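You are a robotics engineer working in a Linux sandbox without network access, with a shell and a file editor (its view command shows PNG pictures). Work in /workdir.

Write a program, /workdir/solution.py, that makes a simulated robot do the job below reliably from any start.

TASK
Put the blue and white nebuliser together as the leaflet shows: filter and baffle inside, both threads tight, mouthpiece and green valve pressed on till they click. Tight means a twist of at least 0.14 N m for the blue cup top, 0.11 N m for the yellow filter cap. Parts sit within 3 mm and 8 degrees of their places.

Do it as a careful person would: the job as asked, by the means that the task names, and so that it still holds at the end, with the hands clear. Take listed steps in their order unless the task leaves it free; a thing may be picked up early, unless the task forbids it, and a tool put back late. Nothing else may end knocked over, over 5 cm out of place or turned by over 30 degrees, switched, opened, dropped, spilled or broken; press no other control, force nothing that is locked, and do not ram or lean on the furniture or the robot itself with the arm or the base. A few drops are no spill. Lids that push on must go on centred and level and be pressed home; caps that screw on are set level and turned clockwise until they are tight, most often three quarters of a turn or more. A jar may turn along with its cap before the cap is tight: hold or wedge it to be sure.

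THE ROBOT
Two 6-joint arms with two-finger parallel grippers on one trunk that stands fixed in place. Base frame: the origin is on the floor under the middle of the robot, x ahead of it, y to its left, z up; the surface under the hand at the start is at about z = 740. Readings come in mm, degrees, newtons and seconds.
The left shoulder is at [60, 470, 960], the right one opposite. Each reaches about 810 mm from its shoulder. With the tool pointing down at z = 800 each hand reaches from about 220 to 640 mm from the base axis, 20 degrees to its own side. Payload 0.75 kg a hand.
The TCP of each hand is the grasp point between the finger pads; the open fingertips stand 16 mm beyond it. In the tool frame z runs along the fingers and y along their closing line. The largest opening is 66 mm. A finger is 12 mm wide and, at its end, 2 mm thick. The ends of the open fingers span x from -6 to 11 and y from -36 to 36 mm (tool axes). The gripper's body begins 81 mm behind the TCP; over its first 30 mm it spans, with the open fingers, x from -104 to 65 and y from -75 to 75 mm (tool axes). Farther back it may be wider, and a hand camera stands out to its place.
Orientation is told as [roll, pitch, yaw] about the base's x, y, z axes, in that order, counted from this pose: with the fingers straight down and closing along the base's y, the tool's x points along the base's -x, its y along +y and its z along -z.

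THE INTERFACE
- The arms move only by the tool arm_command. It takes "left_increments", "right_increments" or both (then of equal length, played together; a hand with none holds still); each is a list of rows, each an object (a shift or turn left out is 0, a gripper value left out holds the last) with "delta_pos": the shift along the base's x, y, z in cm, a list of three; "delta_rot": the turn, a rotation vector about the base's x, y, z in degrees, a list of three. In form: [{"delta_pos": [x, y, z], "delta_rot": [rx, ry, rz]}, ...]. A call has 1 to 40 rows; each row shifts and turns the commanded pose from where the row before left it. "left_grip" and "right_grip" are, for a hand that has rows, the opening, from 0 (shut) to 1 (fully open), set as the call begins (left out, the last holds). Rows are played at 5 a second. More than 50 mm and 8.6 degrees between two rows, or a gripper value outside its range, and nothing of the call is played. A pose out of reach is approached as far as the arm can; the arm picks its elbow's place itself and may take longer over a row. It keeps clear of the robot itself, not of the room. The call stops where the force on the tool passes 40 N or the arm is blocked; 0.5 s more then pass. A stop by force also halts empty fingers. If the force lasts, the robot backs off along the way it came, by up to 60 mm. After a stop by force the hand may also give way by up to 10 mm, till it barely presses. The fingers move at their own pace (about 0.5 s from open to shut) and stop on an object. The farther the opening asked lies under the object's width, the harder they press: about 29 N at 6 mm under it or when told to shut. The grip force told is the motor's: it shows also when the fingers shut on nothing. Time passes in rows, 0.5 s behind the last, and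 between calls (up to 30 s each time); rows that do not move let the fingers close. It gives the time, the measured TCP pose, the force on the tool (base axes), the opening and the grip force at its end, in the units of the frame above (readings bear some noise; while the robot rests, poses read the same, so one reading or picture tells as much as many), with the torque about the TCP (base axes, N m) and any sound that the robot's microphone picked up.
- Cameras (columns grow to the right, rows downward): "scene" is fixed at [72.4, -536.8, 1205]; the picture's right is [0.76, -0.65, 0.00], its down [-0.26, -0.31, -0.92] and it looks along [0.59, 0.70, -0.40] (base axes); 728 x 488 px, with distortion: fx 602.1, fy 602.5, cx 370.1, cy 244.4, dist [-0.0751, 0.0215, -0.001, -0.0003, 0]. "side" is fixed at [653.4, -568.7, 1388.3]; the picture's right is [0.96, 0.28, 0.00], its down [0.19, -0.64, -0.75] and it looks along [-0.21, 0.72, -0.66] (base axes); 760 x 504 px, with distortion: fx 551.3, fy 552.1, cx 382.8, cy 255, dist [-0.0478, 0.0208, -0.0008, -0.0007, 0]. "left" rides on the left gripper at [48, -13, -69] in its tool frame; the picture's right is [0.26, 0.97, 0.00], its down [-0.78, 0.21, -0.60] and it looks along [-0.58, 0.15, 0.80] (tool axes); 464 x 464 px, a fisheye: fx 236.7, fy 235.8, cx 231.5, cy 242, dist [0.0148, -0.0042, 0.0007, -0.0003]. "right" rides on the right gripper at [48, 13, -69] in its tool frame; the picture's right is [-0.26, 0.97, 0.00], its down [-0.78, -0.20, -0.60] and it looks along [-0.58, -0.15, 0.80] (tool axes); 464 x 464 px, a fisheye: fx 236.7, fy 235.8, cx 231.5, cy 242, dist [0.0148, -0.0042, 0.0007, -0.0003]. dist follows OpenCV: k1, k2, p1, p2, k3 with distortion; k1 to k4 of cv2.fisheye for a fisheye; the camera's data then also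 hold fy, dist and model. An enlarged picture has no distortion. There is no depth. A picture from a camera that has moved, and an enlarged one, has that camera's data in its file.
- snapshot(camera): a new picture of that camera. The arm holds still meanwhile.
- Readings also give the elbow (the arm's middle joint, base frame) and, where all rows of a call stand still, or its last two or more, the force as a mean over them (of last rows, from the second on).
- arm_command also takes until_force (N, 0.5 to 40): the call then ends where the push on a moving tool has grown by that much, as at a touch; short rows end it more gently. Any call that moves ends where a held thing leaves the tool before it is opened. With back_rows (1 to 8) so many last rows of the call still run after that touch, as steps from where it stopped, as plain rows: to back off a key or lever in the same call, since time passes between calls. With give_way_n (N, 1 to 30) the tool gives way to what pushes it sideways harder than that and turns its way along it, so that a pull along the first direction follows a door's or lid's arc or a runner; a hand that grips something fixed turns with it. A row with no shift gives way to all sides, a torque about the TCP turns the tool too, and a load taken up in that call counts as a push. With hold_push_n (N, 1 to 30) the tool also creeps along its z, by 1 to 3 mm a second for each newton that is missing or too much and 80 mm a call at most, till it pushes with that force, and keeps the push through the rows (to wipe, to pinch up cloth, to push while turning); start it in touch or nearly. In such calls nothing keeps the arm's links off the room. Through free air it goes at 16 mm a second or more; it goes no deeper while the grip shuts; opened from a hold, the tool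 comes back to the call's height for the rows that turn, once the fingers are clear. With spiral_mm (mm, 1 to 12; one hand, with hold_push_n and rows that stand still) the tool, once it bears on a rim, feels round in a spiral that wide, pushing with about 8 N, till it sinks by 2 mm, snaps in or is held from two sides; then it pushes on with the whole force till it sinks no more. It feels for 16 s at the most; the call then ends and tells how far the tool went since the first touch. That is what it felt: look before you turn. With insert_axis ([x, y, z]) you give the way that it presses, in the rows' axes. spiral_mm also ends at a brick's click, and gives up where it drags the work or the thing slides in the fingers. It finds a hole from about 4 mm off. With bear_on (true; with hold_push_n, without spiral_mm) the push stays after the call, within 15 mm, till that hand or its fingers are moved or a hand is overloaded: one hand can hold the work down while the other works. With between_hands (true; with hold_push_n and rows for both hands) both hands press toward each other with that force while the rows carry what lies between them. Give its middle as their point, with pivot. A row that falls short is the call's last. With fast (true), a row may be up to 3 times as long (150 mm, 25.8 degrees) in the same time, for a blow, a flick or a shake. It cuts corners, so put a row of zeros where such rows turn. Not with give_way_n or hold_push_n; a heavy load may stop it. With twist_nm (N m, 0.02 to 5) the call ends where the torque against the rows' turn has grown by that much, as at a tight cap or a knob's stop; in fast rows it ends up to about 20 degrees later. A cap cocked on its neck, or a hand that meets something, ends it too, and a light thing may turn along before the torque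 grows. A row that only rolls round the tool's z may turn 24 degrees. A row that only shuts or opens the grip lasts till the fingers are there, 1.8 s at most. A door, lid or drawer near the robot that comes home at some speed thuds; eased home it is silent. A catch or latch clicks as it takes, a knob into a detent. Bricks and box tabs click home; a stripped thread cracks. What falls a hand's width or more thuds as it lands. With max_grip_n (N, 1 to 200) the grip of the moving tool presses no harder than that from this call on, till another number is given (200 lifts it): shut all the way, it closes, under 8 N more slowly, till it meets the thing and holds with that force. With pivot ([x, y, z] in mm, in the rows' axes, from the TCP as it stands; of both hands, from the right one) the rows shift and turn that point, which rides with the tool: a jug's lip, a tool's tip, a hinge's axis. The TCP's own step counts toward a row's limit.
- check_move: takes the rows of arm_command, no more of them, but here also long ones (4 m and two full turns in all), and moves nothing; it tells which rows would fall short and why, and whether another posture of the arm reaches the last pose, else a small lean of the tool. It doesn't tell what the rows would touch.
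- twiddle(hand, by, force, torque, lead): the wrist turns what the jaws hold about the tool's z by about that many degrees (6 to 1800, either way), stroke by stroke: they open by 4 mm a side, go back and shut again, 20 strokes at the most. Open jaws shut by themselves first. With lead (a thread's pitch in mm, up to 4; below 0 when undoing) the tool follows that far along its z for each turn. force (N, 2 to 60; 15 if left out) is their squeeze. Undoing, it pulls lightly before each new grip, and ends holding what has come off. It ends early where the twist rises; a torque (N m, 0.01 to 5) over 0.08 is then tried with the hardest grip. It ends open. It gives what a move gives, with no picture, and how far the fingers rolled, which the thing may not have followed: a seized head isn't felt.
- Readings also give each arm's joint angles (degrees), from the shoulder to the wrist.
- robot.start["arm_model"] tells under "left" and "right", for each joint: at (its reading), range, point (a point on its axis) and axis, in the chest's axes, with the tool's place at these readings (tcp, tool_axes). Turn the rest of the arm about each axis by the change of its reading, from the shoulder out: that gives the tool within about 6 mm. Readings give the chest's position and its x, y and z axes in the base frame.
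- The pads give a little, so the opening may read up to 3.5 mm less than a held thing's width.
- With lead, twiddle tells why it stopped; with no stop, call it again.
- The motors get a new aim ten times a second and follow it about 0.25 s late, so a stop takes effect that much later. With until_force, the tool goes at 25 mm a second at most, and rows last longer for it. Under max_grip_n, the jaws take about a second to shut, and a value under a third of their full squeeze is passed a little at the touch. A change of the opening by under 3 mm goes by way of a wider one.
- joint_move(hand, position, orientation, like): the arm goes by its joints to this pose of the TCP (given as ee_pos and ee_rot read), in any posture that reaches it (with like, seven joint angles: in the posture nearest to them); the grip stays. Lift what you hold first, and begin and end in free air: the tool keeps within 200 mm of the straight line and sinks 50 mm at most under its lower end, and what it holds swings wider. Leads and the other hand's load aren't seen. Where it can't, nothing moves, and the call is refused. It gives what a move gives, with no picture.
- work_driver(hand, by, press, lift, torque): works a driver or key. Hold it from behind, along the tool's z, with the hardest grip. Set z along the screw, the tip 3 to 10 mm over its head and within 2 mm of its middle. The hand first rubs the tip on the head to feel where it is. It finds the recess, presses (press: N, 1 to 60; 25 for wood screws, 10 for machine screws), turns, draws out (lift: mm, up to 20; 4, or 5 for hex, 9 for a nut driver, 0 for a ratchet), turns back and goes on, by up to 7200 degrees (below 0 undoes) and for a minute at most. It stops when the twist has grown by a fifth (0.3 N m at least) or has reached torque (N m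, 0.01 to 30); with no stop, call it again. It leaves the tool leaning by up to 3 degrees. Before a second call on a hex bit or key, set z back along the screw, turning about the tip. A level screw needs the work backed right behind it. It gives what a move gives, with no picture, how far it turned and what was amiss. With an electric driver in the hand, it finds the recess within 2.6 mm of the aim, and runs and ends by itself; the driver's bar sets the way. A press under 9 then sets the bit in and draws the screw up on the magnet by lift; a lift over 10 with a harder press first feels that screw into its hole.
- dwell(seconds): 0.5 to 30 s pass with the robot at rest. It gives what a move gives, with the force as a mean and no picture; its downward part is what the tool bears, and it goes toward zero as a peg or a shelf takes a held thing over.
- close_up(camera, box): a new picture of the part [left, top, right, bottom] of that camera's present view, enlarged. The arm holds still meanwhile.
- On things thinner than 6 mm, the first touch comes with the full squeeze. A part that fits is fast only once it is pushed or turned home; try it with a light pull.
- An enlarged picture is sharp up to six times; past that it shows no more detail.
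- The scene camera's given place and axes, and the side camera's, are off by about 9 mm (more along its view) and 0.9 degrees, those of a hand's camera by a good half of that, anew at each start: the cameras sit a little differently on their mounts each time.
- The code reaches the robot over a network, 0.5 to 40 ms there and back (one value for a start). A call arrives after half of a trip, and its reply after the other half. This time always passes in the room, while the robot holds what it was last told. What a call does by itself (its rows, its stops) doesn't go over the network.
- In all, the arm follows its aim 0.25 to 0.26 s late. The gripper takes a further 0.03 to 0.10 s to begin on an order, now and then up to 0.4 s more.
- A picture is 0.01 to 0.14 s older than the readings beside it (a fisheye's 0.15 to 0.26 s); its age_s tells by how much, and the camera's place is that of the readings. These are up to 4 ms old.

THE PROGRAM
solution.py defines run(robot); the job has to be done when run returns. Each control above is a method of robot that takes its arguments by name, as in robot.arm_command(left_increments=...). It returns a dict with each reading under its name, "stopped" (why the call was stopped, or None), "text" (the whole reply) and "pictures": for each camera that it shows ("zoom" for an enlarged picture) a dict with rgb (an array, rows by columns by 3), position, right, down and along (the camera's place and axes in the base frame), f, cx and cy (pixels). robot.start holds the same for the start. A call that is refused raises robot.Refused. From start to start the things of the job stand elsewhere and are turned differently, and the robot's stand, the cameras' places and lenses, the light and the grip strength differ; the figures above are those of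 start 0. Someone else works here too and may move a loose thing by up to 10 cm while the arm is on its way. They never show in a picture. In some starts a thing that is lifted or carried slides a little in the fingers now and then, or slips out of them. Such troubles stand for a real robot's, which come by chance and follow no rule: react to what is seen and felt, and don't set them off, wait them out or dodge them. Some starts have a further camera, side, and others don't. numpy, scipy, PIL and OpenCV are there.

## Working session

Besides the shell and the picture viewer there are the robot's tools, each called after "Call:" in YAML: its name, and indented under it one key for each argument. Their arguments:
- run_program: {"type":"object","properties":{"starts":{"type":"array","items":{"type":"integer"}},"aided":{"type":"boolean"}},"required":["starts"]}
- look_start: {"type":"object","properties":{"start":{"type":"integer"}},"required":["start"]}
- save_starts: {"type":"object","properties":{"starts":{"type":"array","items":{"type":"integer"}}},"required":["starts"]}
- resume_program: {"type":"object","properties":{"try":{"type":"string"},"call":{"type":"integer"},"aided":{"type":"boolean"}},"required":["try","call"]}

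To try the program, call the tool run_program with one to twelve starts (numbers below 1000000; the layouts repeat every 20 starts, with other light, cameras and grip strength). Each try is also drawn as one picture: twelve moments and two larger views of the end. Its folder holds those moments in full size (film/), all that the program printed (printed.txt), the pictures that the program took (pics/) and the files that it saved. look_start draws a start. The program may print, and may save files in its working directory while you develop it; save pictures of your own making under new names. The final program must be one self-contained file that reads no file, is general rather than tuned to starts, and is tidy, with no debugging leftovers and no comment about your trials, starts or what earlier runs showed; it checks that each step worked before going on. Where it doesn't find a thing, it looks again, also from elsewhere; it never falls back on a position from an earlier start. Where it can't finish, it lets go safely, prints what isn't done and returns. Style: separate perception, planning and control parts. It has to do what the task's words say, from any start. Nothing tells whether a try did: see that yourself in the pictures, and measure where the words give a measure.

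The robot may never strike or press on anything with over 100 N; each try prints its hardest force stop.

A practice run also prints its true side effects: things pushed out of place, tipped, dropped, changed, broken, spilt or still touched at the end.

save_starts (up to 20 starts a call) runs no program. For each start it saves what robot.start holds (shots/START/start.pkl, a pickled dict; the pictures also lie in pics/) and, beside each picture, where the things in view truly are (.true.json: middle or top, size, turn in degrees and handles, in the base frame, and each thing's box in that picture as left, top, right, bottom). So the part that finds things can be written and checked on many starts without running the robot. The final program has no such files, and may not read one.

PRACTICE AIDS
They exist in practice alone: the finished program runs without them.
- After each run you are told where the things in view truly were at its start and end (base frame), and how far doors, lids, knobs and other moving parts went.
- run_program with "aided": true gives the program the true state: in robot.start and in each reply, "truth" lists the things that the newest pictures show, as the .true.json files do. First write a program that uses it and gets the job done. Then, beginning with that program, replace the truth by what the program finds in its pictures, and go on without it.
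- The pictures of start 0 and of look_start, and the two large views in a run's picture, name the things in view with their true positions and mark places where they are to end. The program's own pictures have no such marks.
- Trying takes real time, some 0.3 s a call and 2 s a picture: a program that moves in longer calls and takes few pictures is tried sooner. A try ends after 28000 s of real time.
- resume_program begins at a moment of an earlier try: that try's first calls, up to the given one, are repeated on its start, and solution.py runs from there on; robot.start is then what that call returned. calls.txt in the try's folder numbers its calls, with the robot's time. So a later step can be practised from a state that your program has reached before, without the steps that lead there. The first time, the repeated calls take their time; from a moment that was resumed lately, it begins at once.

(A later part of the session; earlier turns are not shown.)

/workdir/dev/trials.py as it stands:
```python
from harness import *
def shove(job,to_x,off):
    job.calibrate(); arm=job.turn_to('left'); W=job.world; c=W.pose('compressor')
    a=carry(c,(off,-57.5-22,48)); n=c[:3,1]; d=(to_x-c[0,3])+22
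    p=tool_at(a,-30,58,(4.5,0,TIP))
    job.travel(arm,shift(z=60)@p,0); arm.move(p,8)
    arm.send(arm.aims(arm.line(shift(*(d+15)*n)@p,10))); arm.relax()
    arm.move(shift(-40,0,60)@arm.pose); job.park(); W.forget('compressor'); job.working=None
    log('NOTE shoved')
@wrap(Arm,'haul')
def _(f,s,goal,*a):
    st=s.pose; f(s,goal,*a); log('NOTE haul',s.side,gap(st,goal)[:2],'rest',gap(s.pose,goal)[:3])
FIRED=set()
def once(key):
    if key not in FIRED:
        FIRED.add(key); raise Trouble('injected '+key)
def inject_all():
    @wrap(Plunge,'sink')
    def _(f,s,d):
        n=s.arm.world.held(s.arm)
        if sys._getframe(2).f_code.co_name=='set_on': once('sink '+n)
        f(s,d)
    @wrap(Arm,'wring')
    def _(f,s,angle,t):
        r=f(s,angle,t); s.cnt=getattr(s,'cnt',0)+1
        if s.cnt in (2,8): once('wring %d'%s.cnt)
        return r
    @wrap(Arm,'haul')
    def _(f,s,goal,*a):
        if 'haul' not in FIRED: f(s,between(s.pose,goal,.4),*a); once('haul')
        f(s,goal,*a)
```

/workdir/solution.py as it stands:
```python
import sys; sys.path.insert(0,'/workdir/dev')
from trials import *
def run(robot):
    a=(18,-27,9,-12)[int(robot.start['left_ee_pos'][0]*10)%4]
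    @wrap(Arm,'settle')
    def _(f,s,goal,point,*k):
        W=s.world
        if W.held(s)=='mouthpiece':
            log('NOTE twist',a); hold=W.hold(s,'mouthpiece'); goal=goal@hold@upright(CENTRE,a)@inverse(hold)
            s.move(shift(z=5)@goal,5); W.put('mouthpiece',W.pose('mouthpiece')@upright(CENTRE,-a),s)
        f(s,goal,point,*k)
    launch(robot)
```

```bash
cd /workdir; sed -n 900,1230p dev/neb.py
```

```text
        run = np.zeros(6)
        for step in np.diff([self.joints, *path], axis=0):
            run = np.where(run * step < 0, step, run + step)
        self.send(self.aims(path), opening=opening)
        self.sag += learning * (abs(run) > 0.35) * (path[-1] - self.joints)

    def strain(self, push):
        """How far the joints' aims have to lie ahead for the tool to push with this force."""
        return np.degrees(push @ self.chain.jacobian(self.joints, self.pose[:3, 3])[:3]) / 1000 / STIFFNESS

    def line(self, goal, pace):
        """Joint readings along a straight way to goal, slowing toward the end."""
        start = self.pose
        step = gap(start, goal)
        length = max(np.linalg.norm(step[:3]), np.linalg.norm(step[3:]) * pace / 6.5)
        strides = [min(2.0, pace)]
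        while sum(strides) < length:
            strides.append(min(2.2 * strides[-1], pace))
        shares, path = np.cumsum(strides[::-1]) / sum(strides), [self.joints]
        for share in shares:
            path.append(self.world.joints(self, between(start, goal, share), path[-1]))
        path = np.array(path[1:])
        path[:, ROLL] += shares * (wrapped(path[-1, ROLL]) - path[-1, ROLL])
        path[:, ROLL] = np.clip(path[:, ROLL], *self.chain.limits[ROLL] * 0.995)
        return path

    def move(self, goal, pace=30.0, opening=None):
        self.follow(self.line(goal, pace), opening=opening)

    def rise(self, height, pace=12.0):
        self.move(shift(z=height) @ self.pose, pace)

    def haul(self, goal, force):
        """Draws a load over the table to goal; the aim runs ahead by as much as the load holds the joints back."""
        push = self.strain(force * unit(gap(self.pose, goal)[:3]) - 6 * UP)
        self.send([self.aim + push / 2] + [aim + push for aim in self.aims(self.line(goal, 12))])
        self.relax()

    def settle(self, goal, point, tolerance=0.5):
        """Brings a point of the tool to where it is at the pose goal.

        The joints stick and slip on small steps, so every try backs off and takes the same short run-up.
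        """
        place, used = carry(goal, point), RUN_UP != 0
        for tries in range(12):
            pose = self.pose
            here = carry(pose, point)
            jacobian = self.chain.jacobian(self.joints, here)
            matrix = np.vstack([jacobian[:3], jacobian[3:, 4] @ jacobian[3:]])[:, used]
            error = np.r_[place - here, jacobian[3:, 4] @ gap(pose, goal)[3:]]
            wanted = self.joints.copy()
            wanted[used] += np.linalg.solve(matrix, error)
            self.follow([wanted - share * RUN_UP for share in (1, 0.65, 0.3, 0.08, 0)], learning=1 / (tries + 1.7))
            miss = place - carry(self.pose, point)
            if np.linalg.norm(miss * (1, 1, 0.4)) < tolerance + 0.07 * tries:
                break

    def relax(self):
        """Takes all push off whatever the hand touches."""
        self.send([self.joints + self.sag])

    def wring(self, angle, torque):
        """Turns what the fingers hold clockwise and down its thread, by that angle at most.

        Where it resists, the twist is raised to torque. Tells the twist at the end.
        """
        roll = self.clockwise
        down = self.world.joints(self, shift(z=-1) @ self.pose, self.joints) - self.joints
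        try:
            self.send([self.aim + k * roll + (min(k / 4, 3) + k * PITCH / 360) * down for k in range(2, angle + 1, 2)],
                      twist_nm=0.6 * torque)
        except Stopped:
            if 'torque' not in self.reply['stopped']:
                raise
            for step in (3, 1, 1, 1, 1, 1, 1):
                self.send([self.aim + step * roll], 2)
                if self.torque[2] > torque:
                    break
        return self.torque[2]

    def return_to(self, joints):
        """Rolls the open fingers back to these readings, and works against the creep of the other joints."""
        self.sag[:ROLL] += 0.5 * (joints - self.joints)[:ROLL]
        self.send([joints + self.sag])

    def grip(self, opening):
        self.send([], 1, opening)

    def view(self):
        self.send([], 1)
        return View(self.robot.snapshot(camera=self.side)['pictures'][self.side])


class Plunge:
    """The way straight down from where an arm has just settled."""

    def __init__(self, arm):
        self.arm, self.start, self.lead = arm, arm.pose, arm.aim - arm.joints
        self.lead[0] -= PLAY[0]     # the first joint has no way to go, and would creep

    @property
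    def depth(self):
        return self.start[2, 3] - self.arm.pose[2, 3]

    def aim(self, depth):
        return self.arm.world.joints(self.arm, shift(z=-depth) @ self.start, self.arm.joints) + self.lead

    def press(self, force):
        """Presses down with this force; tells how far that moved the tool."""
        before = self.depth
        self.arm.send(np.linspace(self.arm.aim, self.aim(before) + self.arm.strain(-force * UP), 4)[1:], 1)
        return self.depth - before

    def sink(self, depth):
        """Goes down to this depth or till it is held up; a light push eases a part over a chamfer."""
        while self.depth < depth - 1:
            before = self.depth
            self.arm.send([self.aim(before + step) for step in (2, 4)])
            if self.depth < before + 1 and self.press(7) < 1:
                break


# ======================================================================================================
# Planning
# ======================================================================================================

TIP = 15.5            # how far the fingertips stand beyond the TCP
HAND_LENGTH = 200.0   # from the wrist to the TCP
EASY_REACH = 578.0    # from the shoulder to the wrist
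STATION = np.array([332.0, 6.0])   # a place for the cup's holder that both hands reach with their fingers down
BERTH = np.array([22.0, 22.0, 12.0])   # how far a hand on its way keeps from things

# Points on the side of a hand that faces things, in the tool's axes.
HAND = np.array([*product((3,), (-36, 0, 36), (TIP,)),
                 *product((-20, 20), (-55, 0, 55), (-40,)),
                 *product((-30, 20, 66), (-75, -25, 25, 75), (-72,)),
                 *product((-104, -70), (-50, 0, 50), (-100,))])


class Part(NamedTuple):
    side: str          # the hand that fits it
    width: float       # between the fingers
    grip: float        # height of the fingertips over its foot
    onto: str          # what it is fitted to
    axis: np.ndarray   # where on that thing
    entry: float       # height of its foot there when it begins to go on
    rest: float        # and when it has been set down
    thread: float = 0  # how far it is turned from there till it is tight
    hides: str = ''    # the part that is inside it then
    clicks: bool = False


PARTS = {
    'filter': Part('right', 16, 14, 'compressor', SOCKET_AT, 73, 62),
    'cap': Part('right', 32, 8, 'compressor', SOCKET_AT, 86, 66.5, thread=730, hides='filter'),
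    'cup': Part('left', 41, 35, 'compressor', HOLDER_AT, 62, 46),
    'baffle': Part('left', 10, 39, 'cup', CENTRE, 46, 27),
    'top': Part('left', 45, 4, 'cup', CENTRE, 77, 55.2, thread=540, hides='baffle'),
    'mouthpiece': Part('left', 26, 14, 'top', CENTRE, 40, 28, clicks=True),
    'valve': Part('left', 22, 4, 'mouthpiece', CENTRE, 43, 34, clicks=True),
}


class Handle(NamedTuple):
    """A place at which the compressor, too heavy and too wide to be lifted, can be drawn over the table."""
    side: str
    place: np.ndarray  # on the compressor
    point: tuple       # of the tool, which goes there
    loose: float       # the opening that lets go
    fast: float        # the opening that holds
    longest: float     # way


BY_HOLDER = Handle('left', HOLDER_AT + DECK * UP, (4.5, 0, 1.5), 2, 40, 400)
BY_SOCKET = Handle('right', SOCKET_AT + (DECK + 8) * UP, (4.5, 0, TIP - 5), 46, 0, 110)


def choose_handle(world, left):
    """Fingers spread in the holder draw the compressor straight, but ride out if they have to lean far."""
    way = carry(world.pose('compressor'), BY_HOLDER.place) - left.shoulder
    return BY_HOLDER if np.linalg.norm(way) < 722 else BY_SOCKET


def way_to_station(world):
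    return STATION - carry(world.pose('compressor'), HOLDER_AT)[:2]


def tallness(name):
    return SHAPES[name].bounds[1, 2]


def seat(world, name, height=0.0):
    """The pose of a part at this height over the foot of what it goes onto."""
    return world.pose(PARTS[name].onto) @ frame(origin=PARTS[name].axis + height * UP)


def tool_at(place, yaw=0.0, lean=0.0, point=CENTRE):
    """The tool with its point at place: fingers down, turned by yaw, and leaning away along its heading."""
    return frame(turn(yaw * UP) @ turn((0, -lean, 0)) @ TOOL_DOWN, place) @ frame(origin=-np.array(point, float))


def heading(arm, place):
    way = place - arm.shoulder
    return np.degrees(np.arctan2(way[1], way[0]))


def stretch(arm, pose):
    """The way from the shoulder to the wrist."""
    return carry(pose, (0, 0, -HAND_LENGTH)) - arm.shoulder


def reaching(arm, place, point, yaw=None, spare=0.0):
    """The most upright pose in which the arm easily brings a point of its tool to place, and spare higher."""
    for lean in range(0, 70, 2):
        pose = tool_at(place, heading(arm, place) if yaw is None else yaw, lean, point)
        if np.linalg.norm(stretch(arm, pose) + spare * UP) < EASY_REACH:
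            return pose
    raise Trouble(f'the {arm.side} hand cannot reach that far')


def within_reach(arm, pose):
    """A pose in free air, drawn toward the shoulder if the arm needs that."""
    way = stretch(arm, pose)
    return shift(*-max(np.linalg.norm(way) - EASY_REACH - 12, 0) * unit(way[:2])) @ pose


def parked(arm):
    return tool_at((270, 290 * arm.sign, 960))


def viewpoints(arm, name, last):
    """Poses that show, with no finger in the way, the spots where a thing was last and then all the table."""
    rows = (0, 200, 360) if name == 'compressor' else (200, 0, 360)
    for spot in [*last, *[(x, y * arm.sign) for x in (560, 380) for y in rows]]:
        for aside in (0, 30 * arm.sign):
            place = np.r_[spot, TABLE]
            with suppress(Trouble):
                yield reaching(arm, place, (0, 0, 185), heading(arm, place) + aside, 30)


def side_grasp(cup):
    """The left hand round the cup's body, from the left and with its camera up, so that the top is free."""
    return tool_at(carry(cup, 33 * UP), 90, -70, (4.5, 0, TIP - 6))


def top_grasp(world, arm, name, point):
    """The fingers round a part from above, upright enough for the arm to carry it high; a spout stays free."""
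    pose = world.pose(name)
    place = carry(pose, PARTS[name].grip * UP)
    yaw = wrapped(yaw_of(pose) + 90) if name == 'mouthpiece' else None
    return reaching(arm, place, point, yaw, max(TABLE + 114 - place[2], 30))


def spout_error(world):
    """How far the mouthpiece has to turn for its spout to point to the compressor's front."""
    return wrapped(yaw_of(world.pose('compressor')) - yaw_of(world.pose('mouthpiece')))


def entering(world, arm, name):
    """The tool's pose at which the part in its fingers, upright and rightly turned, begins to go on."""
    if name == 'mouthpiece':
        yaw = yaw_of(world.pose(name)) + spout_error(world)
    else:
        yaw = yaw_of(world.pose(name)) - yaw_of(arm.pose) - 20 * arm.sign
    return upright(seat(world, name, PARTS[name].entry)[:3, 3], yaw) @ inverse(world.hold(arm, name))


class Airspace:
    """Where a hand, with what it holds, passes clear over the known things."""

    def __init__(self, world, arm):
        self.arm, self.points, held = arm, HAND, world.held(arm)
        if held:
            corners = list(product(*SHAPES[held].bounds.T))
            self.points = np.r_[HAND, carry(world.hold(arm, held), corners)]
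        self.boxes = [(inverse(world.pose(name)), *SHAPES[name].bounds) for name in world.parent if name != held]

    def shortfall(self, pose):
        """How much too low the tool is at this pose."""
        most = 0.0
        for to_thing, low, high in self.boxes:
            points = carry(to_thing @ pose, self.points)
            over = ((points > low - BERTH) & (points < high + BERTH))[:, :2].all(1)
            most = np.max(high[2] + BERTH[2] - points[over, 2], initial=most)
        return most

    def above(self, pose):
        return within_reach(self.arm, shift(z=self.shortfall(pose)) @ pose)

    def route(self, goal):
        """The poses that lead to goal: up as far as needed, across, and down."""
        ends = self.arm.pose, goal
        for level in np.arange(min(end[2, 3] for end in ends), TABLE + 300, 10):
            raised = [within_reach(self.arm, shift(z=level - end[2, 3]) @ end) if end[2, 3] < level else end
                      for end in ends]
            if all(self.shortfall(between(*raised, share)) < 1 for share in np.linspace(0, 1, 25)):
                return [pose for pose, end in zip(raised, ends) if pose is not end] + [goal]
        raise Trouble(f'the {self.arm.side} hand finds no free way')


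# ======================================================================================================
# The job
# ======================================================================================================

ATTEMPTS = 4
DRAG = 10.0     # the pull that slides the compressor
TIGHT = 0.33    # N m as read; up to 0.1 of it is the friction of the wrist


class Job:
    def __init__(self, robot):
        self.failures = Trouble, robot.Refused
        self.world = World(('left', 'right'))
        self.arms = {side: Arm(robot, side, self.world) for side in ('right', 'left')}
        self.working = None                  # the hand that has the table to itself
        self.loose = list(PARTS)             # the parts that are not on yet
        self.source = {}                     # joint readings and hold at which each part was picked up
        self.turned = dict.fromkeys(PARTS, 0.0)

    def run(self):
        steps = [('check the hand cameras', self.calibrate),
                 ('draw the compressor within reach', self.fetch_compressor),
                 ('put the filter in', partial(self.fit, 'filter')),
                 ('set the filter cap on', partial(self.fit, 'cap')),
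                 ('screw the filter cap tight', self.tighten_cap),
                 ('stand the cup in its holder', partial(self.fit, 'cup')),
                 ('put the baffle in', partial(self.fit, 'baffle')),
                 ('set the cup top on', partial(self.fit, 'top')),
                 ('screw the cup top tight', self.tighten_top),
                 ('press the mouthpiece on', partial(self.fit, 'mouthpiece')),
                 ('point the spout to the front', self.aim_spout),
```

```bash
cd /workdir; sed -n 1230,1551p dev/neb.py; cat dev/launcher.py
```

```text
                 ('point the spout to the front', self.aim_spout),
                 ('press the valve on', partial(self.fit, 'valve')),
                 ('take the hands away', self.park)]
        for done, (title, step) in enumerate(steps):
            if not self.attempt(title, step):
                print('Not done:', '; '.join(title for title, _ in steps[done:]))
                return
        print('The nebuliser is put together.')

    def attempt(self, title, step):
        for _ in range(ATTEMPTS):
            try:
                step()
                return True
            except self.failures as trouble:
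                print(f'Could not {title}: {trouble}.')
                self.clear_away()
        return False

    def clear_away(self):
        """Leaves both hands empty and parked, so that a step can begin anew."""
        for arm in self.arms.values():
            if not self.is_parked(arm):
                for action in (self.put_back, self.let_go, self.park_one):
                    with suppress(*self.failures):
                        action(arm)
        self.working = None

    # --- Seeing ---------------------------------------------------------------------------------------

    def calibrate(self):
        for arm in self.arms.values():
            arm.renew_aim()
            arm.move(parked(arm))
            views = []
            for opening in (30, FULL_OPENING):
                arm.grip(opening)
                views.append((arm.view(), arm.opening))
            mount, score = fit_mount(views, arm.mount)
            require(score > 0.4, f'the {arm.side} camera does not show its fingers')
            arm.mount = mount

    def look(self, arm, wanted=(), radius=120):
        return Sight(self.world, arm, arm.view()).update(wanted, radius)

    def find(self, arm, name):
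        """Looks for a thing from one viewpoint after the other; notes the hand's other parts on the way."""
        world = self.world
        last = [world.pose(name)[:2, 3]] if name in world.parent else []
        for pose in viewpoints(arm, name, last):
            self.travel(arm, Airspace(world, arm).above(pose), FULL_OPENING)
            unknown = [other for other in self.loose if PARTS[other].side == arm.side and other not in world.parent]
            if name in self.look(arm, [name, *unknown] if name in self.loose else [name], 260):
                return
        raise Trouble(f'the {name} is nowhere to be seen')

    def see(self, arm, name):
        held = self.world.held(arm)
        require(not held or arm.holds(PARTS[held].width), f'the {held} is no longer in the hand')
        if name not in self.look(arm, [name]):
            if name in self.loose:
                self.world.forget(name)
            raise Trouble(f'the {name} does not show where it was')

    def height(self, name):
        return (inverse(seat(self.world, name)) @ self.world.pose(name))[2, 3]

    # --- Getting about --------------------------------------------------------------------------------

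    def travel(self, arm, goal, opening=None):
        for pose in Airspace(self.world, arm).route(goal):
            arm.move(pose, opening=opening)

    def approach(self, arm, name, goal, high, low, opening=None):
        """Comes down to low over the tool pose that goal() gives, once two looks at a thing agree on that pose."""
        for _ in range(5):
            expected = goal()
            self.travel(arm, shift(z=high) @ expected, opening)
            self.see(arm, name)
            if distance(expected, goal()) < 12:
                expected = goal()
                arm.move(shift(z=low) @ expected, 10)
                self.see(arm, name)
                if distance(expected, goal()) < 3:
                    return
                arm.rise(high - low)
        raise Trouble(f'the {name} does not stay put')

    def is_parked(self, arm):
        return distance(arm.pose, parked(arm)) < 40

    def park_one(self, arm):
        if not self.is_parked(arm):
            self.travel(arm, parked(arm))

    def park(self):
        for arm in self.arms.values():
            self.park_one(arm)

    def turn_to(self, side):
        """Gives the table to one hand, and lets it see where the compressor is."""
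        arm = self.arms[side]
        if self.working is not arm:
            self.park()
            self.find(arm, 'compressor')
            self.working = arm
        return arm

    def let_go(self, arm):
        """Opens the fingers and draws them back the way they point."""
        arm.relax()
        arm.grip(arm.opening + 18)
        arm.move(within_reach(arm, arm.pose @ shift(z=-60)), 10)
        arm.renew_aim()

    # --- The compressor -------------------------------------------------------------------------------

    def fetch_compressor(self):
        if not self.working:
            self.turn_to('left')
        for _ in range(6):
            if np.linalg.norm(way_to_station(self.world)) < 17:
                return
            handle = choose_handle(self.world, self.arms['left'])
            self.drag(self.turn_to(handle.side), handle)
        raise Trouble('the compressor does not follow')

    def drag(self, arm, handle):
        world = self.world

        def grasp():
            return reaching(arm, carry(world.pose('compressor'), handle.place), handle.point, spare=20)

        self.approach(arm, 'compressor', grasp, 70, 35, 50)
        if handle is not choose_handle(world, self.arms['left']):
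            return
        arm.move(grasp() @ shift(z=-24), 6, opening=handle.loose)
        arm.move(grasp(), 5)
        way, hold = way_to_station(world), world.hold(arm, 'compressor')
        try:
            arm.grip(handle.fast)
            require(abs(arm.opening - handle.fast) > 5, 'the fingers have missed the compressor')
            arm.haul(shift(*min(np.linalg.norm(way), handle.longest) * unit(way)) @ arm.pose, DRAG)
            if abs(arm.opening - handle.fast) > 5:
                world.put('compressor', standing('compressor', arm.pose @ hold))
        finally:
            arm.grip(handle.loose)
        arm.move(arm.pose @ shift(z=-45), 12)
        self.find(arm, 'compressor')

    # --- The parts ------------------------------------------------------------------------------------

    def hand_for(self, name):
        """The hand that fits a part; draws the compressor back first if it has been moved away."""
        self.turn_to(PARTS[name].side)
        if 'cup' in self.loose and np.linalg.norm(way_to_station(self.world)) > 35:
            self.fetch_compressor()
        return self.turn_to(PARTS[name].side)

    def fit(self, name):
        arm = self.hand_for(name)
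        self.pick(arm, name)
        self.set_on(arm, name)
        self.release(arm, name)

    def enclose(self, arm, name, grasp, point):
        """Puts the open fingers round a part, at the tool pose that grasp() gives."""
        over = tallness(name) - PARTS[name].grip
        self.approach(arm, name, grasp, over + 45, over + 8, PARTS[name].width + 22)
        arm.move(shift(z=7) @ grasp(), 6)
        arm.settle(grasp(), point, 0.8)

    def take(self, arm, name):
        """Shuts the fingers on a part; tells how it lies in the hand."""
        point = (1.5, 0, TIP)
        self.enclose(arm, name, partial(top_grasp, self.world, arm, name, point), point)
        hold = self.world.hold(arm, name)
        hold[1, 3] = 0      # the fingers centre it
        self.pinch(arm, name)
        return hold

    def pinch(self, arm, name):
        arm.grip(0)
        require(arm.holds(PARTS[name].width), f'the {name} is not between the fingers')

    def pick(self, arm, name):
        if name not in self.world.parent:
            self.find(arm, name)
        hold = self.take(arm, name)
        self.world.put(name, arm.pose @ hold, arm)
        self.source[name] = arm.joints, hold
        arm.rise(25, 5)

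    def put_back(self, arm):
        """Stands the part that a hand holds where it was picked up."""
        world, name = self.world, self.world.held(arm)
        if not name:
            return
        try:
            require(arm.holds(PARTS[name].width), f'the {name} is no longer in the hand')
            joints, hold = self.source[name]
            goal = world.hand(arm, joints) @ hold @ inverse(world.hold(arm, name))
            arm.relax()
            arm.move(within_reach(arm, shift(z=30) @ arm.pose), 6)
            self.travel(arm, shift(z=30) @ goal)
            arm.move(shift(z=12) @ goal, 6)
            arm.settle(shift(z=7) @ goal, world.hold(arm, name)[:3, 3])
            Plunge(arm).sink(9)
        finally:
            world.forget(name)

    def set_on(self, arm, name):
        """Brings a held part to its place, and presses it home if it is to click."""
        world, part = self.world, PARTS[name]
        goal = partial(entering, world, arm, name)
        high = 25 + max(tallness(part.onto) - part.entry, 0)
        arm.snaps = 0
        for _ in range(2):
            self.approach(arm, 'compressor', goal, high, 8)
            arm.settle(shift(z=2.5) @ goal(), world.hold(arm, name)[:3, 3])
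            plunge = Plunge(arm)
            plunge.sink(self.height(name) - part.rest + 4)
            if part.clicks and self.height(name) < (part.entry + part.rest) / 2:
                for force in (12, 16, 20, 24):
                    plunge.press(force)
                    if arm.snaps:
                        break
            if arm.snaps if part.clicks else self.height(name) < part.rest + 2.5:
                return
            arm.relax()
            arm.rise(part.entry + high - self.height(name), 4)
        raise Trouble(f'the {name} does not go home')

    def release(self, arm, name):
        """Lets go of a part on its seat, and sees that it stays there."""
        part = PARTS[name]
        self.note_seated(name)
        arm.relax()
        arm.grip(part.width + 16)
        arm.rise(tallness(name) - part.grip + 25, 6)
        if not arm.aim_known:
            arm.renew_aim()
        if name not in self.look(arm, [name]):
            arm.move(within_reach(arm, shift(-25, 25 * arm.sign, 20) @ arm.pose))
            self.see(arm, name)
        if name in self.loose:
            self.loose.remove(name)

    def aim_spout(self):
        """The cup turns freely in its holder, so a spout that points aside can still be swung round."""
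        world, arm = self.world, self.turn_to('left')
        for _ in range(2):
            if abs(spout_error(world)) > 3.5:
                hold = self.take(arm, 'mouthpiece')
                arm.move(world.pose('mouthpiece') @ upright(CENTRE, spout_error(world)) @ inverse(hold), 3)
                world.put('mouthpiece', arm.pose @ hold, 'top')
                self.release(arm, 'mouthpiece')
        require(abs(spout_error(world)) < 5, 'the spout points aside')

    def note_seated(self, name):
        world, part = self.world, PARTS[name]
        pose = seat(world, name, part.rest - self.sunk(name))
        world.put(name, pose @ upright(CENTRE, yaw_of(world.pose(name)) - yaw_of(pose)), part.onto)
        if part.hides:
            world.forget(part.hides)

    # --- The threads ----------------------------------------------------------------------------------

    def screw(self, arm, name, yaw, stroke):
        """Turns a part that has been set on its thread till it is tight, in strokes that begin at this yaw."""
        world, part, point = self.world, PARTS[name], (0.8, 0, TIP)
        self.enclose(arm, name, lambda: tool_at(carry(world.pose(name), part.grip * UP), yaw, 0, point), point)
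        start, joints, sunk, stalls = arm.pose, arm.joints, self.sunk(name), 0
        arm.relax()
        for _ in range(int((part.thread + 540) / stroke) + 3):
            self.pinch(arm, name)
            before = arm.joints
            try:
                twist = arm.wring(stroke, TIGHT)
            finally:
                self.turned[name] += (arm.joints - before) @ arm.clockwise
                self.note_seated(name)
            stalls = stalls + 1 if twist > 0.8 * TIGHT else 0      # a weak grip slips before TIGHT is read
            if twist > TIGHT or stalls == 3:
                require(self.turned[name] > part.thread - 150, f'the {name} jams before it is down')
                return
            arm.grip(part.width + 12)
            arm.return_to(world.joints(arm, shift(z=sunk - self.sunk(name)) @ start, joints))
        raise Trouble(f'the {name} does not get tight')

    def sunk(self, name):
        """How far a part has gone down its thread."""
        return PITCH * min(self.turned[name], PARTS[name].thread) / 360

    def tighten_cap(self):
        arm = self.hand_for('cap')
        self.screw(arm, 'cap', 140, 240)
        self.release(arm, 'cap')

    def tighten_top(self):
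        """The cup turns freely in its holder, so one hand holds it while the other turns the top."""
        world, holder, turner = self.world, self.turn_to('left'), self.arms['right']
        self.travel(holder, shift(y=110, z=30) @ holder.pose, FULL_OPENING)
        self.travel(holder, shift(z=40) @ side_grasp(world.pose('cup')) @ shift(z=-130))
        for back in (80, 35):
            holder.move(side_grasp(world.pose('cup')) @ shift(z=-back), 15)
            self.see(holder, 'top')
        holder.move(side_grasp(world.pose('cup')), 5)
        holder.relax()
        self.pinch(holder, 'cup')
        turner.move(tool_at(world.pose('top')[:3, 3] + (0, -130, 130), 107))
        self.screw(turner, 'top', 107, 46)
        self.let_go(turner)
        self.park_one(turner)
        self.let_go(holder)
        self.see(holder, 'top')
        holder.move(shift(y=70, z=80) @ holder.pose)
        holder.move(tool_at((400, 170, 930)))


def run(robot):
    Job(robot).run()
import sys; sys.path.insert(0,'/workdir/dev')
from harness import *
def run(robot): launch(robot)
```

```bash
cd /workdir; cp dev/neb.py solution.py; mkdir -p old/src_046 && cp src/*.py old/src_046/; python -m pyflakes solution.py 2>&1 | head
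```

```text
python3.13: No module named pyflakes
```

Call:
run_program:
  starts: [31000,31101,31202,31303,31404,31505,31606,31707,31808,31909]

```text
start 31000: the program ran to its end; ended at 760 s after 443 calls; force stops 0; side effects: none; picture: runs/046_start31000/film.png
truly, at the start (base frame, mm): nebuliser compressor middle [524.0, -33.0, 776.0], turned -98.0 degrees; white air filter middle [505.0, -205.0, 756.0], turned -90.0 degrees; medicine cup middle [590.0, 135.0, 775.0], turned -90.0 degrees; orange baffle middle [508.0, 136.0, 769.0], turned -90.0 degrees; yellow filter cap middle [585.0, -205.0, 757.0], turned -90.0 degrees; blue cup top middle [508.0, 229.0, 764.0], turned -90.0 degrees; white mouthpiece middle [585.0, 228.0, 765.0], turned -90.0 degrees; green valve cap middle [550.0, 184.0, 752.0], turned -90.0 degrees; air filter tray middle [545.0, -205.0, 746.0], turned -90.0 degrees; nebuliser parts tray middle [550.0, 184.0, 748.0], turned -90.0 degrees
truly, at the end (base frame, mm): nebuliser compressor middle [313.0, -30.0, 776.0], turned -95.0 degrees; white air filter middle [316.0, -80.0, 814.0], turned -99.0 degrees; medicine cup middle [325.0, 7.0, 817.0], turned -77.0 degrees; orange baffle middle [325.0, 7.0, 839.0], turned -75.0 degrees; yellow filter cap middle [316.0, -80.0, 816.0], turned -96.0 degrees; blue cup top middle [325.0, 7.0, 858.0], turned 86.0 degrees; white mouthpiece middle [308.0, 8.0, 888.0], turned -96.0 degrees; green valve cap middle [324.0, 7.0, 908.0], turned -80.0 degrees; air filter tray middle [545.0, -205.0, 746.0], turned -90.0 degrees; nebuliser parts tray middle [549.0, 184.0, 748.0], turned -91.0 degrees
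The nebuliser is put together.

start 31101: the program ran to its end; ended at 775 s after 453 calls; force stops 0; side effects: none; picture: runs/046_start31101/film.png
truly, at the start (base frame, mm): nebuliser compressor middle [518.0, -23.0, 776.0], turned -66.0 degrees; white air filter middle [505.0, -205.0, 756.0], turned -90.0 degrees; medicine cup middle [584.0, 144.0, 775.0], turned -90.0 degrees; orange baffle middle [502.0, 144.0, 769.0], turned -90.0 degrees; yellow filter cap middle [585.0, -205.0, 757.0], turned -90.0 degrees; blue cup top middle [502.0, 237.0, 764.0], turned -90.0 degrees; white mouthpiece middle [579.0, 237.0, 765.0], turned -90.0 degrees; green valve cap middle [544.0, 192.0, 752.0], turned -90.0 degrees; nebuliser parts tray middle [544.0, 192.0, 748.0], turned -90.0 degrees; air filter tray middle [545.0, -205.0, 746.0], turned -90.0 degrees
truly, at the end (base frame, mm): nebuliser compressor middle [345.0, -22.0, 776.0], turned -64.0 degrees; white air filter middle [374.0, -63.0, 814.0], turned -101.0 degrees; medicine cup middle [337.0, 16.0, 817.0], turned -78.0 degrees; orange baffle middle [337.0, 15.0, 839.0], turned -74.0 degrees; yellow filter cap middle [374.0, -63.0, 816.0], turned -111.0 degrees; blue cup top middle [337.0, 16.0, 858.0], turned 98.0 degrees; white mouthpiece middle [321.0, 8.0, 888.0], turned -65.0 degrees; green valve cap middle [337.0, 16.0, 908.0], turned -93.0 degrees; air filter tray middle [545.0, -205.0, 746.0], turned -90.0 degrees; nebuliser parts tray middle [544.0, 192.0, 748.0], turned -90.0 degrees
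The nebuliser is put together.

start 31202: the program ran to its end; ended at 798 s after 468 calls; force stops 0; side effects: none; picture: runs/046_start31202/film.png
truly, at the start (base frame, mm): nebuliser compressor middle [547.0, -27.0, 776.0], turned -105.0 degrees; white air filter middle [505.0, -205.0, 756.0], turned -90.0 degrees; medicine cup middle [588.0, 152.0, 775.0], turned -86.0 degrees; orange baffle middle [506.0, 146.0, 769.0], turned -86.0 degrees; yellow filter cap middle [585.0, -205.0, 757.0], turned -90.0 degrees; blue cup top middle [501.0, 239.0, 764.0], turned -86.0 degrees; white mouthpiece middle [578.0, 244.0, 765.0], turned -86.0 degrees; green valve cap middle [545.0, 197.0, 752.0], turned -86.0 degrees; air filter tray middle [545.0, -205.0, 746.0], turned -90.0 degrees; nebuliser parts tray middle [545.0, 197.0, 748.0], turned -86.0 degrees
truly, at the end (base frame, mm): nebuliser compressor middle [299.0, -22.0, 776.0], turned -127.0 degrees; white air filter middle [275.0, -66.0, 814.0], turned -101.0 degrees; medicine cup middle [329.0, 3.0, 817.0], turned -73.0 degrees; orange baffle middle [329.0, 3.0, 839.0], turned -67.0 degrees; yellow filter cap middle [275.0, -67.0, 816.0], turned -98.0 degrees; blue cup top middle [329.0, 3.0, 858.0], turned 100.0 degrees; white mouthpiece middle [316.0, 13.0, 888.0], turned -128.0 degrees; green valve cap middle [329.0, 3.0, 908.0], turned -78.0 degrees; nebuliser parts tray middle [543.0, 197.0, 748.0], turned -87.0 degrees; air filter tray middle [545.0, -205.0, 746.0], turned -90.0 degrees
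The nebuliser is put together.

start 31303: the program ran to its end; ended at 794 s after 462 calls; force stops 0; side effects: none; picture: runs/046_start31303/film.png
truly, at the start (base frame, mm): nebuliser compressor middle [525.0, -7.0, 776.0], turned -86.0 degrees; white air filter middle [505.0, -205.0, 756.0], turned -90.0 degrees; medicine cup middle [591.0, 153.0, 775.0], turned -91.0 degrees; orange baffle middle [509.0, 155.0, 769.0], turned -91.0 degrees; yellow filter cap middle [585.0, -205.0, 757.0], turned -90.0 degrees; blue cup top middle [511.0, 248.0, 764.0], turned -91.0 degrees; white mouthpiece middle [588.0, 246.0, 765.0], turned -91.0 degrees; green valve cap middle [552.0, 202.0, 752.0], turned -91.0 degrees; air filter tray middle [545.0, -205.0, 746.0], turned -90.0 degrees; nebuliser parts tray middle [552.0, 202.0, 748.0], turned -91.0 degrees
truly, at the end (base frame, mm): nebuliser compressor middle [331.0, -29.0, 776.0], turned -86.0 degrees; white air filter middle [342.0, -78.0, 814.0], turned -101.0 degrees; medicine cup middle [336.0, 9.0, 817.0], turned -80.0 degrees; orange baffle middle [337.0, 9.0, 839.0], turned -75.0 degrees; yellow filter cap middle [342.0, -79.0, 816.0], turned -97.0 degrees; blue cup top middle [336.0, 9.0, 858.0], turned 96.0 degrees; white mouthpiece middle [319.0, 8.0, 888.0], turned -87.0 degrees; green valve cap middle [336.0, 9.0, 908.0], turned -82.0 degrees; air filter tray middle [544.0, -205.0, 746.0], turned -90.0 degrees; nebuliser parts tray middle [552.0, 201.0, 748.0], turned -91.0 degrees
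truly, parts that move: baby oil bottle flip lid turns from 0 (shut) to 150 (open) degrees: -0 at the start, -0 to -0 on the way, -0 at the end
The nebuliser is put together.

start 31404: the program ran to its end; ended at 790 s after 451 calls; force stops 0; side effects: none; picture: runs/046_start31404/film.png
truly, at the start (base frame, mm): nebuliser compressor middle [529.0, -17.0, 776.0], turned -104.0 degrees; white air filter middle [505.0, -205.0, 756.0], turned -90.0 degrees; medicine cup middle [585.0, 147.0, 775.0], turned -90.0 degrees; orange baffle middle [503.0, 147.0, 769.0], turned -90.0 degrees; yellow filter cap middle [585.0, -205.0, 757.0], turned -90.0 degrees; blue cup top middle [503.0, 240.0, 764.0], turned -90.0 degrees; white mouthpiece middle [580.0, 240.0, 765.0], turned -90.0 degrees; green valve cap middle [545.0, 195.0, 752.0], turned -90.0 degrees; nebuliser parts tray middle [545.0, 195.0, 748.0], turned -90.0 degrees; air filter tray middle [545.0, -205.0, 746.0], turned -90.0 degrees
truly, at the end (base frame, mm): nebuliser compressor middle [313.0, -28.0, 776.0], turned -104.0 degrees; white air filter middle [309.0, -78.0, 814.0], turned -100.0 degrees; medicine cup middle [331.0, 7.0, 817.0], turned -79.0 degrees; orange baffle middle [331.0, 7.0, 839.0], turned -72.0 degrees; yellow filter cap middle [309.0, -78.0, 816.0], turned -117.0 degrees; blue cup top middle [331.0, 7.0, 858.0], turned 97.0 degrees; white mouthpiece middle [314.0, 11.0, 888.0], turned -104.0 degrees; green valve cap middle [331.0, 7.0, 908.0], turned -80.0 degrees; nebuliser parts tray middle [545.0, 195.0, 748.0], turned -90.0 degrees; air filter tray middle [544.0, -205.0, 746.0], turned -90.0 degrees
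The nebuliser is put together.

start 31505: the program ran to its end; ended at 782 s after 450 calls; force stops 0; side effects: none; picture: runs/046_start31505/film.png
truly, at the start (base frame, mm): nebuliser compressor middle [535.0, -30.0, 776.0], turned -107.0 degrees; white air filter middle [505.0, -205.0, 756.0], turned -90.0 degrees; medicine cup middle [585.0, 147.0, 775.0], turned -90.0 degrees; orange baffle middle [503.0, 147.0, 769.0], turned -90.0 degrees; yellow filter cap middle [585.0, -205.0, 757.0], turned -90.0 degrees; blue cup top middle [503.0, 240.0, 764.0], turned -90.0 degrees; white mouthpiece middle [580.0, 240.0, 765.0], turned -90.0 degrees; green valve cap middle [545.0, 195.0, 752.0], turned -90.0 degrees; air filter tray middle [545.0, -205.0, 746.0], turned -90.0 degrees; nebuliser parts tray middle [545.0, 195.0, 748.0], turned -90.0 degrees
truly, at the end (base frame, mm): nebuliser compressor middle [303.0, -27.0, 776.0], turned -107.0 degrees; white air filter middle [297.0, -77.0, 814.0], turned -101.0 degrees; medicine cup middle [323.0, 7.0, 817.0], turned -79.0 degrees; orange baffle middle [323.0, 7.0, 839.0], turned -73.0 degrees; yellow filter cap middle [297.0, -77.0, 816.0], turned -98.0 degrees; blue cup top middle [323.0, 7.0, 858.0], turned 83.0 degrees; white mouthpiece middle [307.0, 12.0, 888.0], turned -108.0 degrees; green valve cap middle [323.0, 7.0, 908.0], turned -80.0 degrees; air filter tray middle [545.0, -205.0, 746.0], turned -90.0 degrees; nebuliser parts tray middle [545.0, 195.0, 748.0], turned -90.0 degrees
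The nebuliser is put together.

start 31606: the program ran to its end; ended at 740 s after 434 calls; force stops 0; side effects: none; picture: runs/046_start31606/film.png
truly, at the start (base frame, mm): nebuliser compressor middle [564.0, -37.0, 776.0], turned -81.0 degrees; white air filter middle [505.0, -205.0, 756.0], turned -90.0 degrees; medicine cup middle [585.0, 147.0, 775.0], turned -90.0 degrees; orange baffle middle [503.0, 147.0, 769.0], turned -90.0 degrees; yellow filter cap middle [585.0, -205.0, 757.0], turned -90.0 degrees; blue cup top middle [503.0, 240.0, 764.0], turned -90.0 degrees; white mouthpiece middle [580.0, 240.0, 765.0], turned -90.0 degrees; green valve cap middle [545.0, 195.0, 752.0], turned -90.0 degrees; air filter tray middle [545.0, -205.0, 746.0], turned -90.0 degrees; nebuliser parts tray middle [545.0, 195.0, 748.0], turned -90.0 degrees
truly, at the end (base frame, mm): nebuliser compressor middle [326.0, -35.0, 776.0], turned -79.0 degrees; white air filter middle [343.0, -83.0, 814.0], turned -125.0 degrees; medicine cup middle [327.0, 4.0, 817.0], turned -78.0 degrees; orange baffle middle [327.0, 4.0, 839.0], turned -73.0 degrees; yellow filter cap middle [343.0, -82.0, 816.0], turned -97.0 degrees; blue cup top middle [327.0, 4.0, 858.0], turned 97.0 degrees; white mouthpiece middle [311.0, 0.0, 888.0], turned -79.0 degrees; green valve cap middle [327.0, 4.0, 908.0], turned -97.0 degrees; air filter tray middle [545.0, -205.0, 746.0], turned -90.0 degrees; nebuliser parts tray middle [543.0, 196.0, 748.0], turned -90.0 degrees
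The nebuliser is put together.

start 31707: the program ran to its end; ended at 760 s after 444 calls; force stops 0; side effects: none; picture: runs/046_start31707/film.png
truly, at the start (base frame, mm): nebuliser compressor middle [531.0, -11.0, 776.0], turned -97.0 degrees; white air filter middle [505.0, -205.0, 756.0], turned -90.0 degrees; medicine cup middle [585.0, 147.0, 775.0], turned -90.0 degrees; orange baffle middle [503.0, 147.0, 769.0], turned -90.0 degrees; yellow filter cap middle [585.0, -205.0, 757.0], turned -90.0 degrees; blue cup top middle [503.0, 240.0, 764.0], turned -90.0 degrees; white mouthpiece middle [580.0, 240.0, 765.0], turned -90.0 degrees; green valve cap middle [545.0, 195.0, 752.0], turned -90.0 degrees; nebuliser parts tray middle [545.0, 195.0, 748.0], turned -90.0 degrees; air filter tray middle [545.0, -205.0, 746.0], turned -90.0 degrees
truly, at the end (base frame, mm): nebuliser compressor middle [327.0, -28.0, 776.0], turned -96.0 degrees; white air filter middle [330.0, -78.0, 814.0], turned -102.0 degrees; medicine cup middle [340.0, 9.0, 817.0], turned -79.0 degrees; orange baffle middle [340.0, 8.0, 839.0], turned -74.0 degrees; yellow filter cap middle [330.0, -78.0, 816.0], turned -112.0 degrees; blue cup top middle [340.0, 9.0, 858.0], turned 97.0 degrees; white mouthpiece middle [323.0, 11.0, 888.0], turned -97.0 degrees; green valve cap middle [340.0, 9.0, 908.0], turned -81.0 degrees; nebuliser parts tray middle [545.0, 195.0, 748.0], turned -90.0 degrees; air filter tray middle [545.0, -205.0, 746.0], turned -90.0 degrees
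truly, parts that move: baby oil bottle flip lid turns from 0 (shut) to 150 (open) degrees: -0 at the start, -0 to -0 on the way, -0 at the end
The nebuliser is put together.

start 31808: the program ran to its end; ended at 756 s after 440 calls; force stops 0; side effects: none; picture: runs/046_start31808/film.png
truly, at the start (base frame, mm): nebuliser compressor middle [535.0, -28.0, 776.0], turned -79.0 degrees; white air filter middle [490.0, -207.0, 756.0], turned -87.0 degrees; medicine cup middle [582.0, 149.0, 775.0], turned -88.0 degrees; orange baffle middle [500.0, 146.0, 769.0], turned -88.0 degrees; yellow filter cap middle [570.0, -204.0, 757.0], turned -87.0 degrees; blue cup top middle [496.0, 239.0, 764.0], turned -88.0 degrees; white mouthpiece middle [573.0, 242.0, 765.0], turned -88.0 degrees; green valve cap middle [540.0, 196.0, 752.0], turned -88.0 degrees; nebuliser parts tray middle [540.0, 196.0, 748.0], turned -88.0 degrees; air filter tray middle [530.0, -206.0, 746.0], turned -87.0 degrees
truly, at the end (base frame, mm): nebuliser compressor middle [327.0, -32.0, 776.0], turned -78.0 degrees; white air filter middle [345.0, -78.0, 814.0], turned -98.0 degrees; medicine cup middle [326.0, 7.0, 817.0], turned -74.0 degrees; orange baffle middle [327.0, 8.0, 839.0], turned -69.0 degrees; yellow filter cap middle [345.0, -79.0, 816.0], turned -119.0 degrees; blue cup top middle [326.0, 7.0, 858.0], turned 88.0 degrees; white mouthpiece middle [310.0, 3.0, 888.0], turned -76.0 degrees; green valve cap middle [326.0, 7.0, 908.0], turned -76.0 degrees; air filter tray middle [529.0, -207.0, 746.0], turned -87.0 degrees; nebuliser parts tray middle [539.0, 197.0, 748.0], turned -88.0 degrees
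The nebuliser is put together.

start 31909: the program ran to its end; ended at 797 s after 462 calls; force stops 0; side effects: none; picture: runs/046_start31909/film.png
truly, at the start (base frame, mm): nebuliser compressor middle [542.0, -27.0, 776.0], turned -115.0 degrees; white air filter middle [505.0, -205.0, 756.0], turned -90.0 degrees; medicine cup middle [585.0, 147.0, 775.0], turned -90.0 degrees; orange baffle middle [503.0, 147.0, 769.0], turned -90.0 degrees; yellow filter cap middle [585.0, -205.0, 757.0], turned -90.0 degrees; blue cup top middle [503.0, 240.0, 764.0], turned -90.0 degrees; white mouthpiece middle [580.0, 240.0, 765.0], turned -90.0 degrees; green valve cap middle [545.0, 195.0, 752.0], turned -90.0 degrees; nebuliser parts tray middle [545.0, 195.0, 748.0], turned -90.0 degrees; air filter tray middle [545.0, -205.0, 746.0], turned -90.0 degrees
truly, at the end (base frame, mm): nebuliser compressor middle [311.0, -26.0, 776.0], turned -113.0 degrees; white air filter middle [299.0, -75.0, 814.0], turned -101.0 degrees; medicine cup middle [334.0, 5.0, 817.0], turned -79.0 degrees; orange baffle middle [334.0, 5.0, 839.0], turned -74.0 degrees; yellow filter cap middle [299.0, -75.0, 816.0], turned -97.0 degrees; blue cup top middle [334.0, 5.0, 858.0], turned 69.0 degrees; white mouthpiece middle [319.0, 12.0, 888.0], turned -114.0 degrees; green valve cap middle [334.0, 5.0, 908.0], turned -81.0 degrees; nebuliser parts tray middle [543.0, 196.0, 748.0], turned -90.0 degrees; air filter tray middle [545.0, -205.0, 746.0], turned -90.0 degrees
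truly, parts that move: baby oil bottle flip lid turns from 0 (shut) to 150 (open) degrees: -0 at the start, -0 to -0 on the way, -0 at the end
The nebuliser is put together.
```

```bash
cd /workdir; cmp solution.py dev/neb.py && echo same; ls runs | grep ^046; ls runs/046_start31000 runs/046_start31000/film
```

```text
same
046_start31000
046_start31101
046_start31202
046_start31303
046_start31404
046_start31505
046_start31606
046_start31707
046_start31808
046_start31909
runs/046_start31000:
calls.txt
film
film.png
pics
printed.txt
solution.py

runs/046_start31000/film:
00_0s.png
01_26s.png
02_63s.png
03_88s.png
04_130s.png
05_162s.png
06_251s.png
07_320s.png
08_441s.png
09_548s.png
10_720s.png
11_760s.png
```

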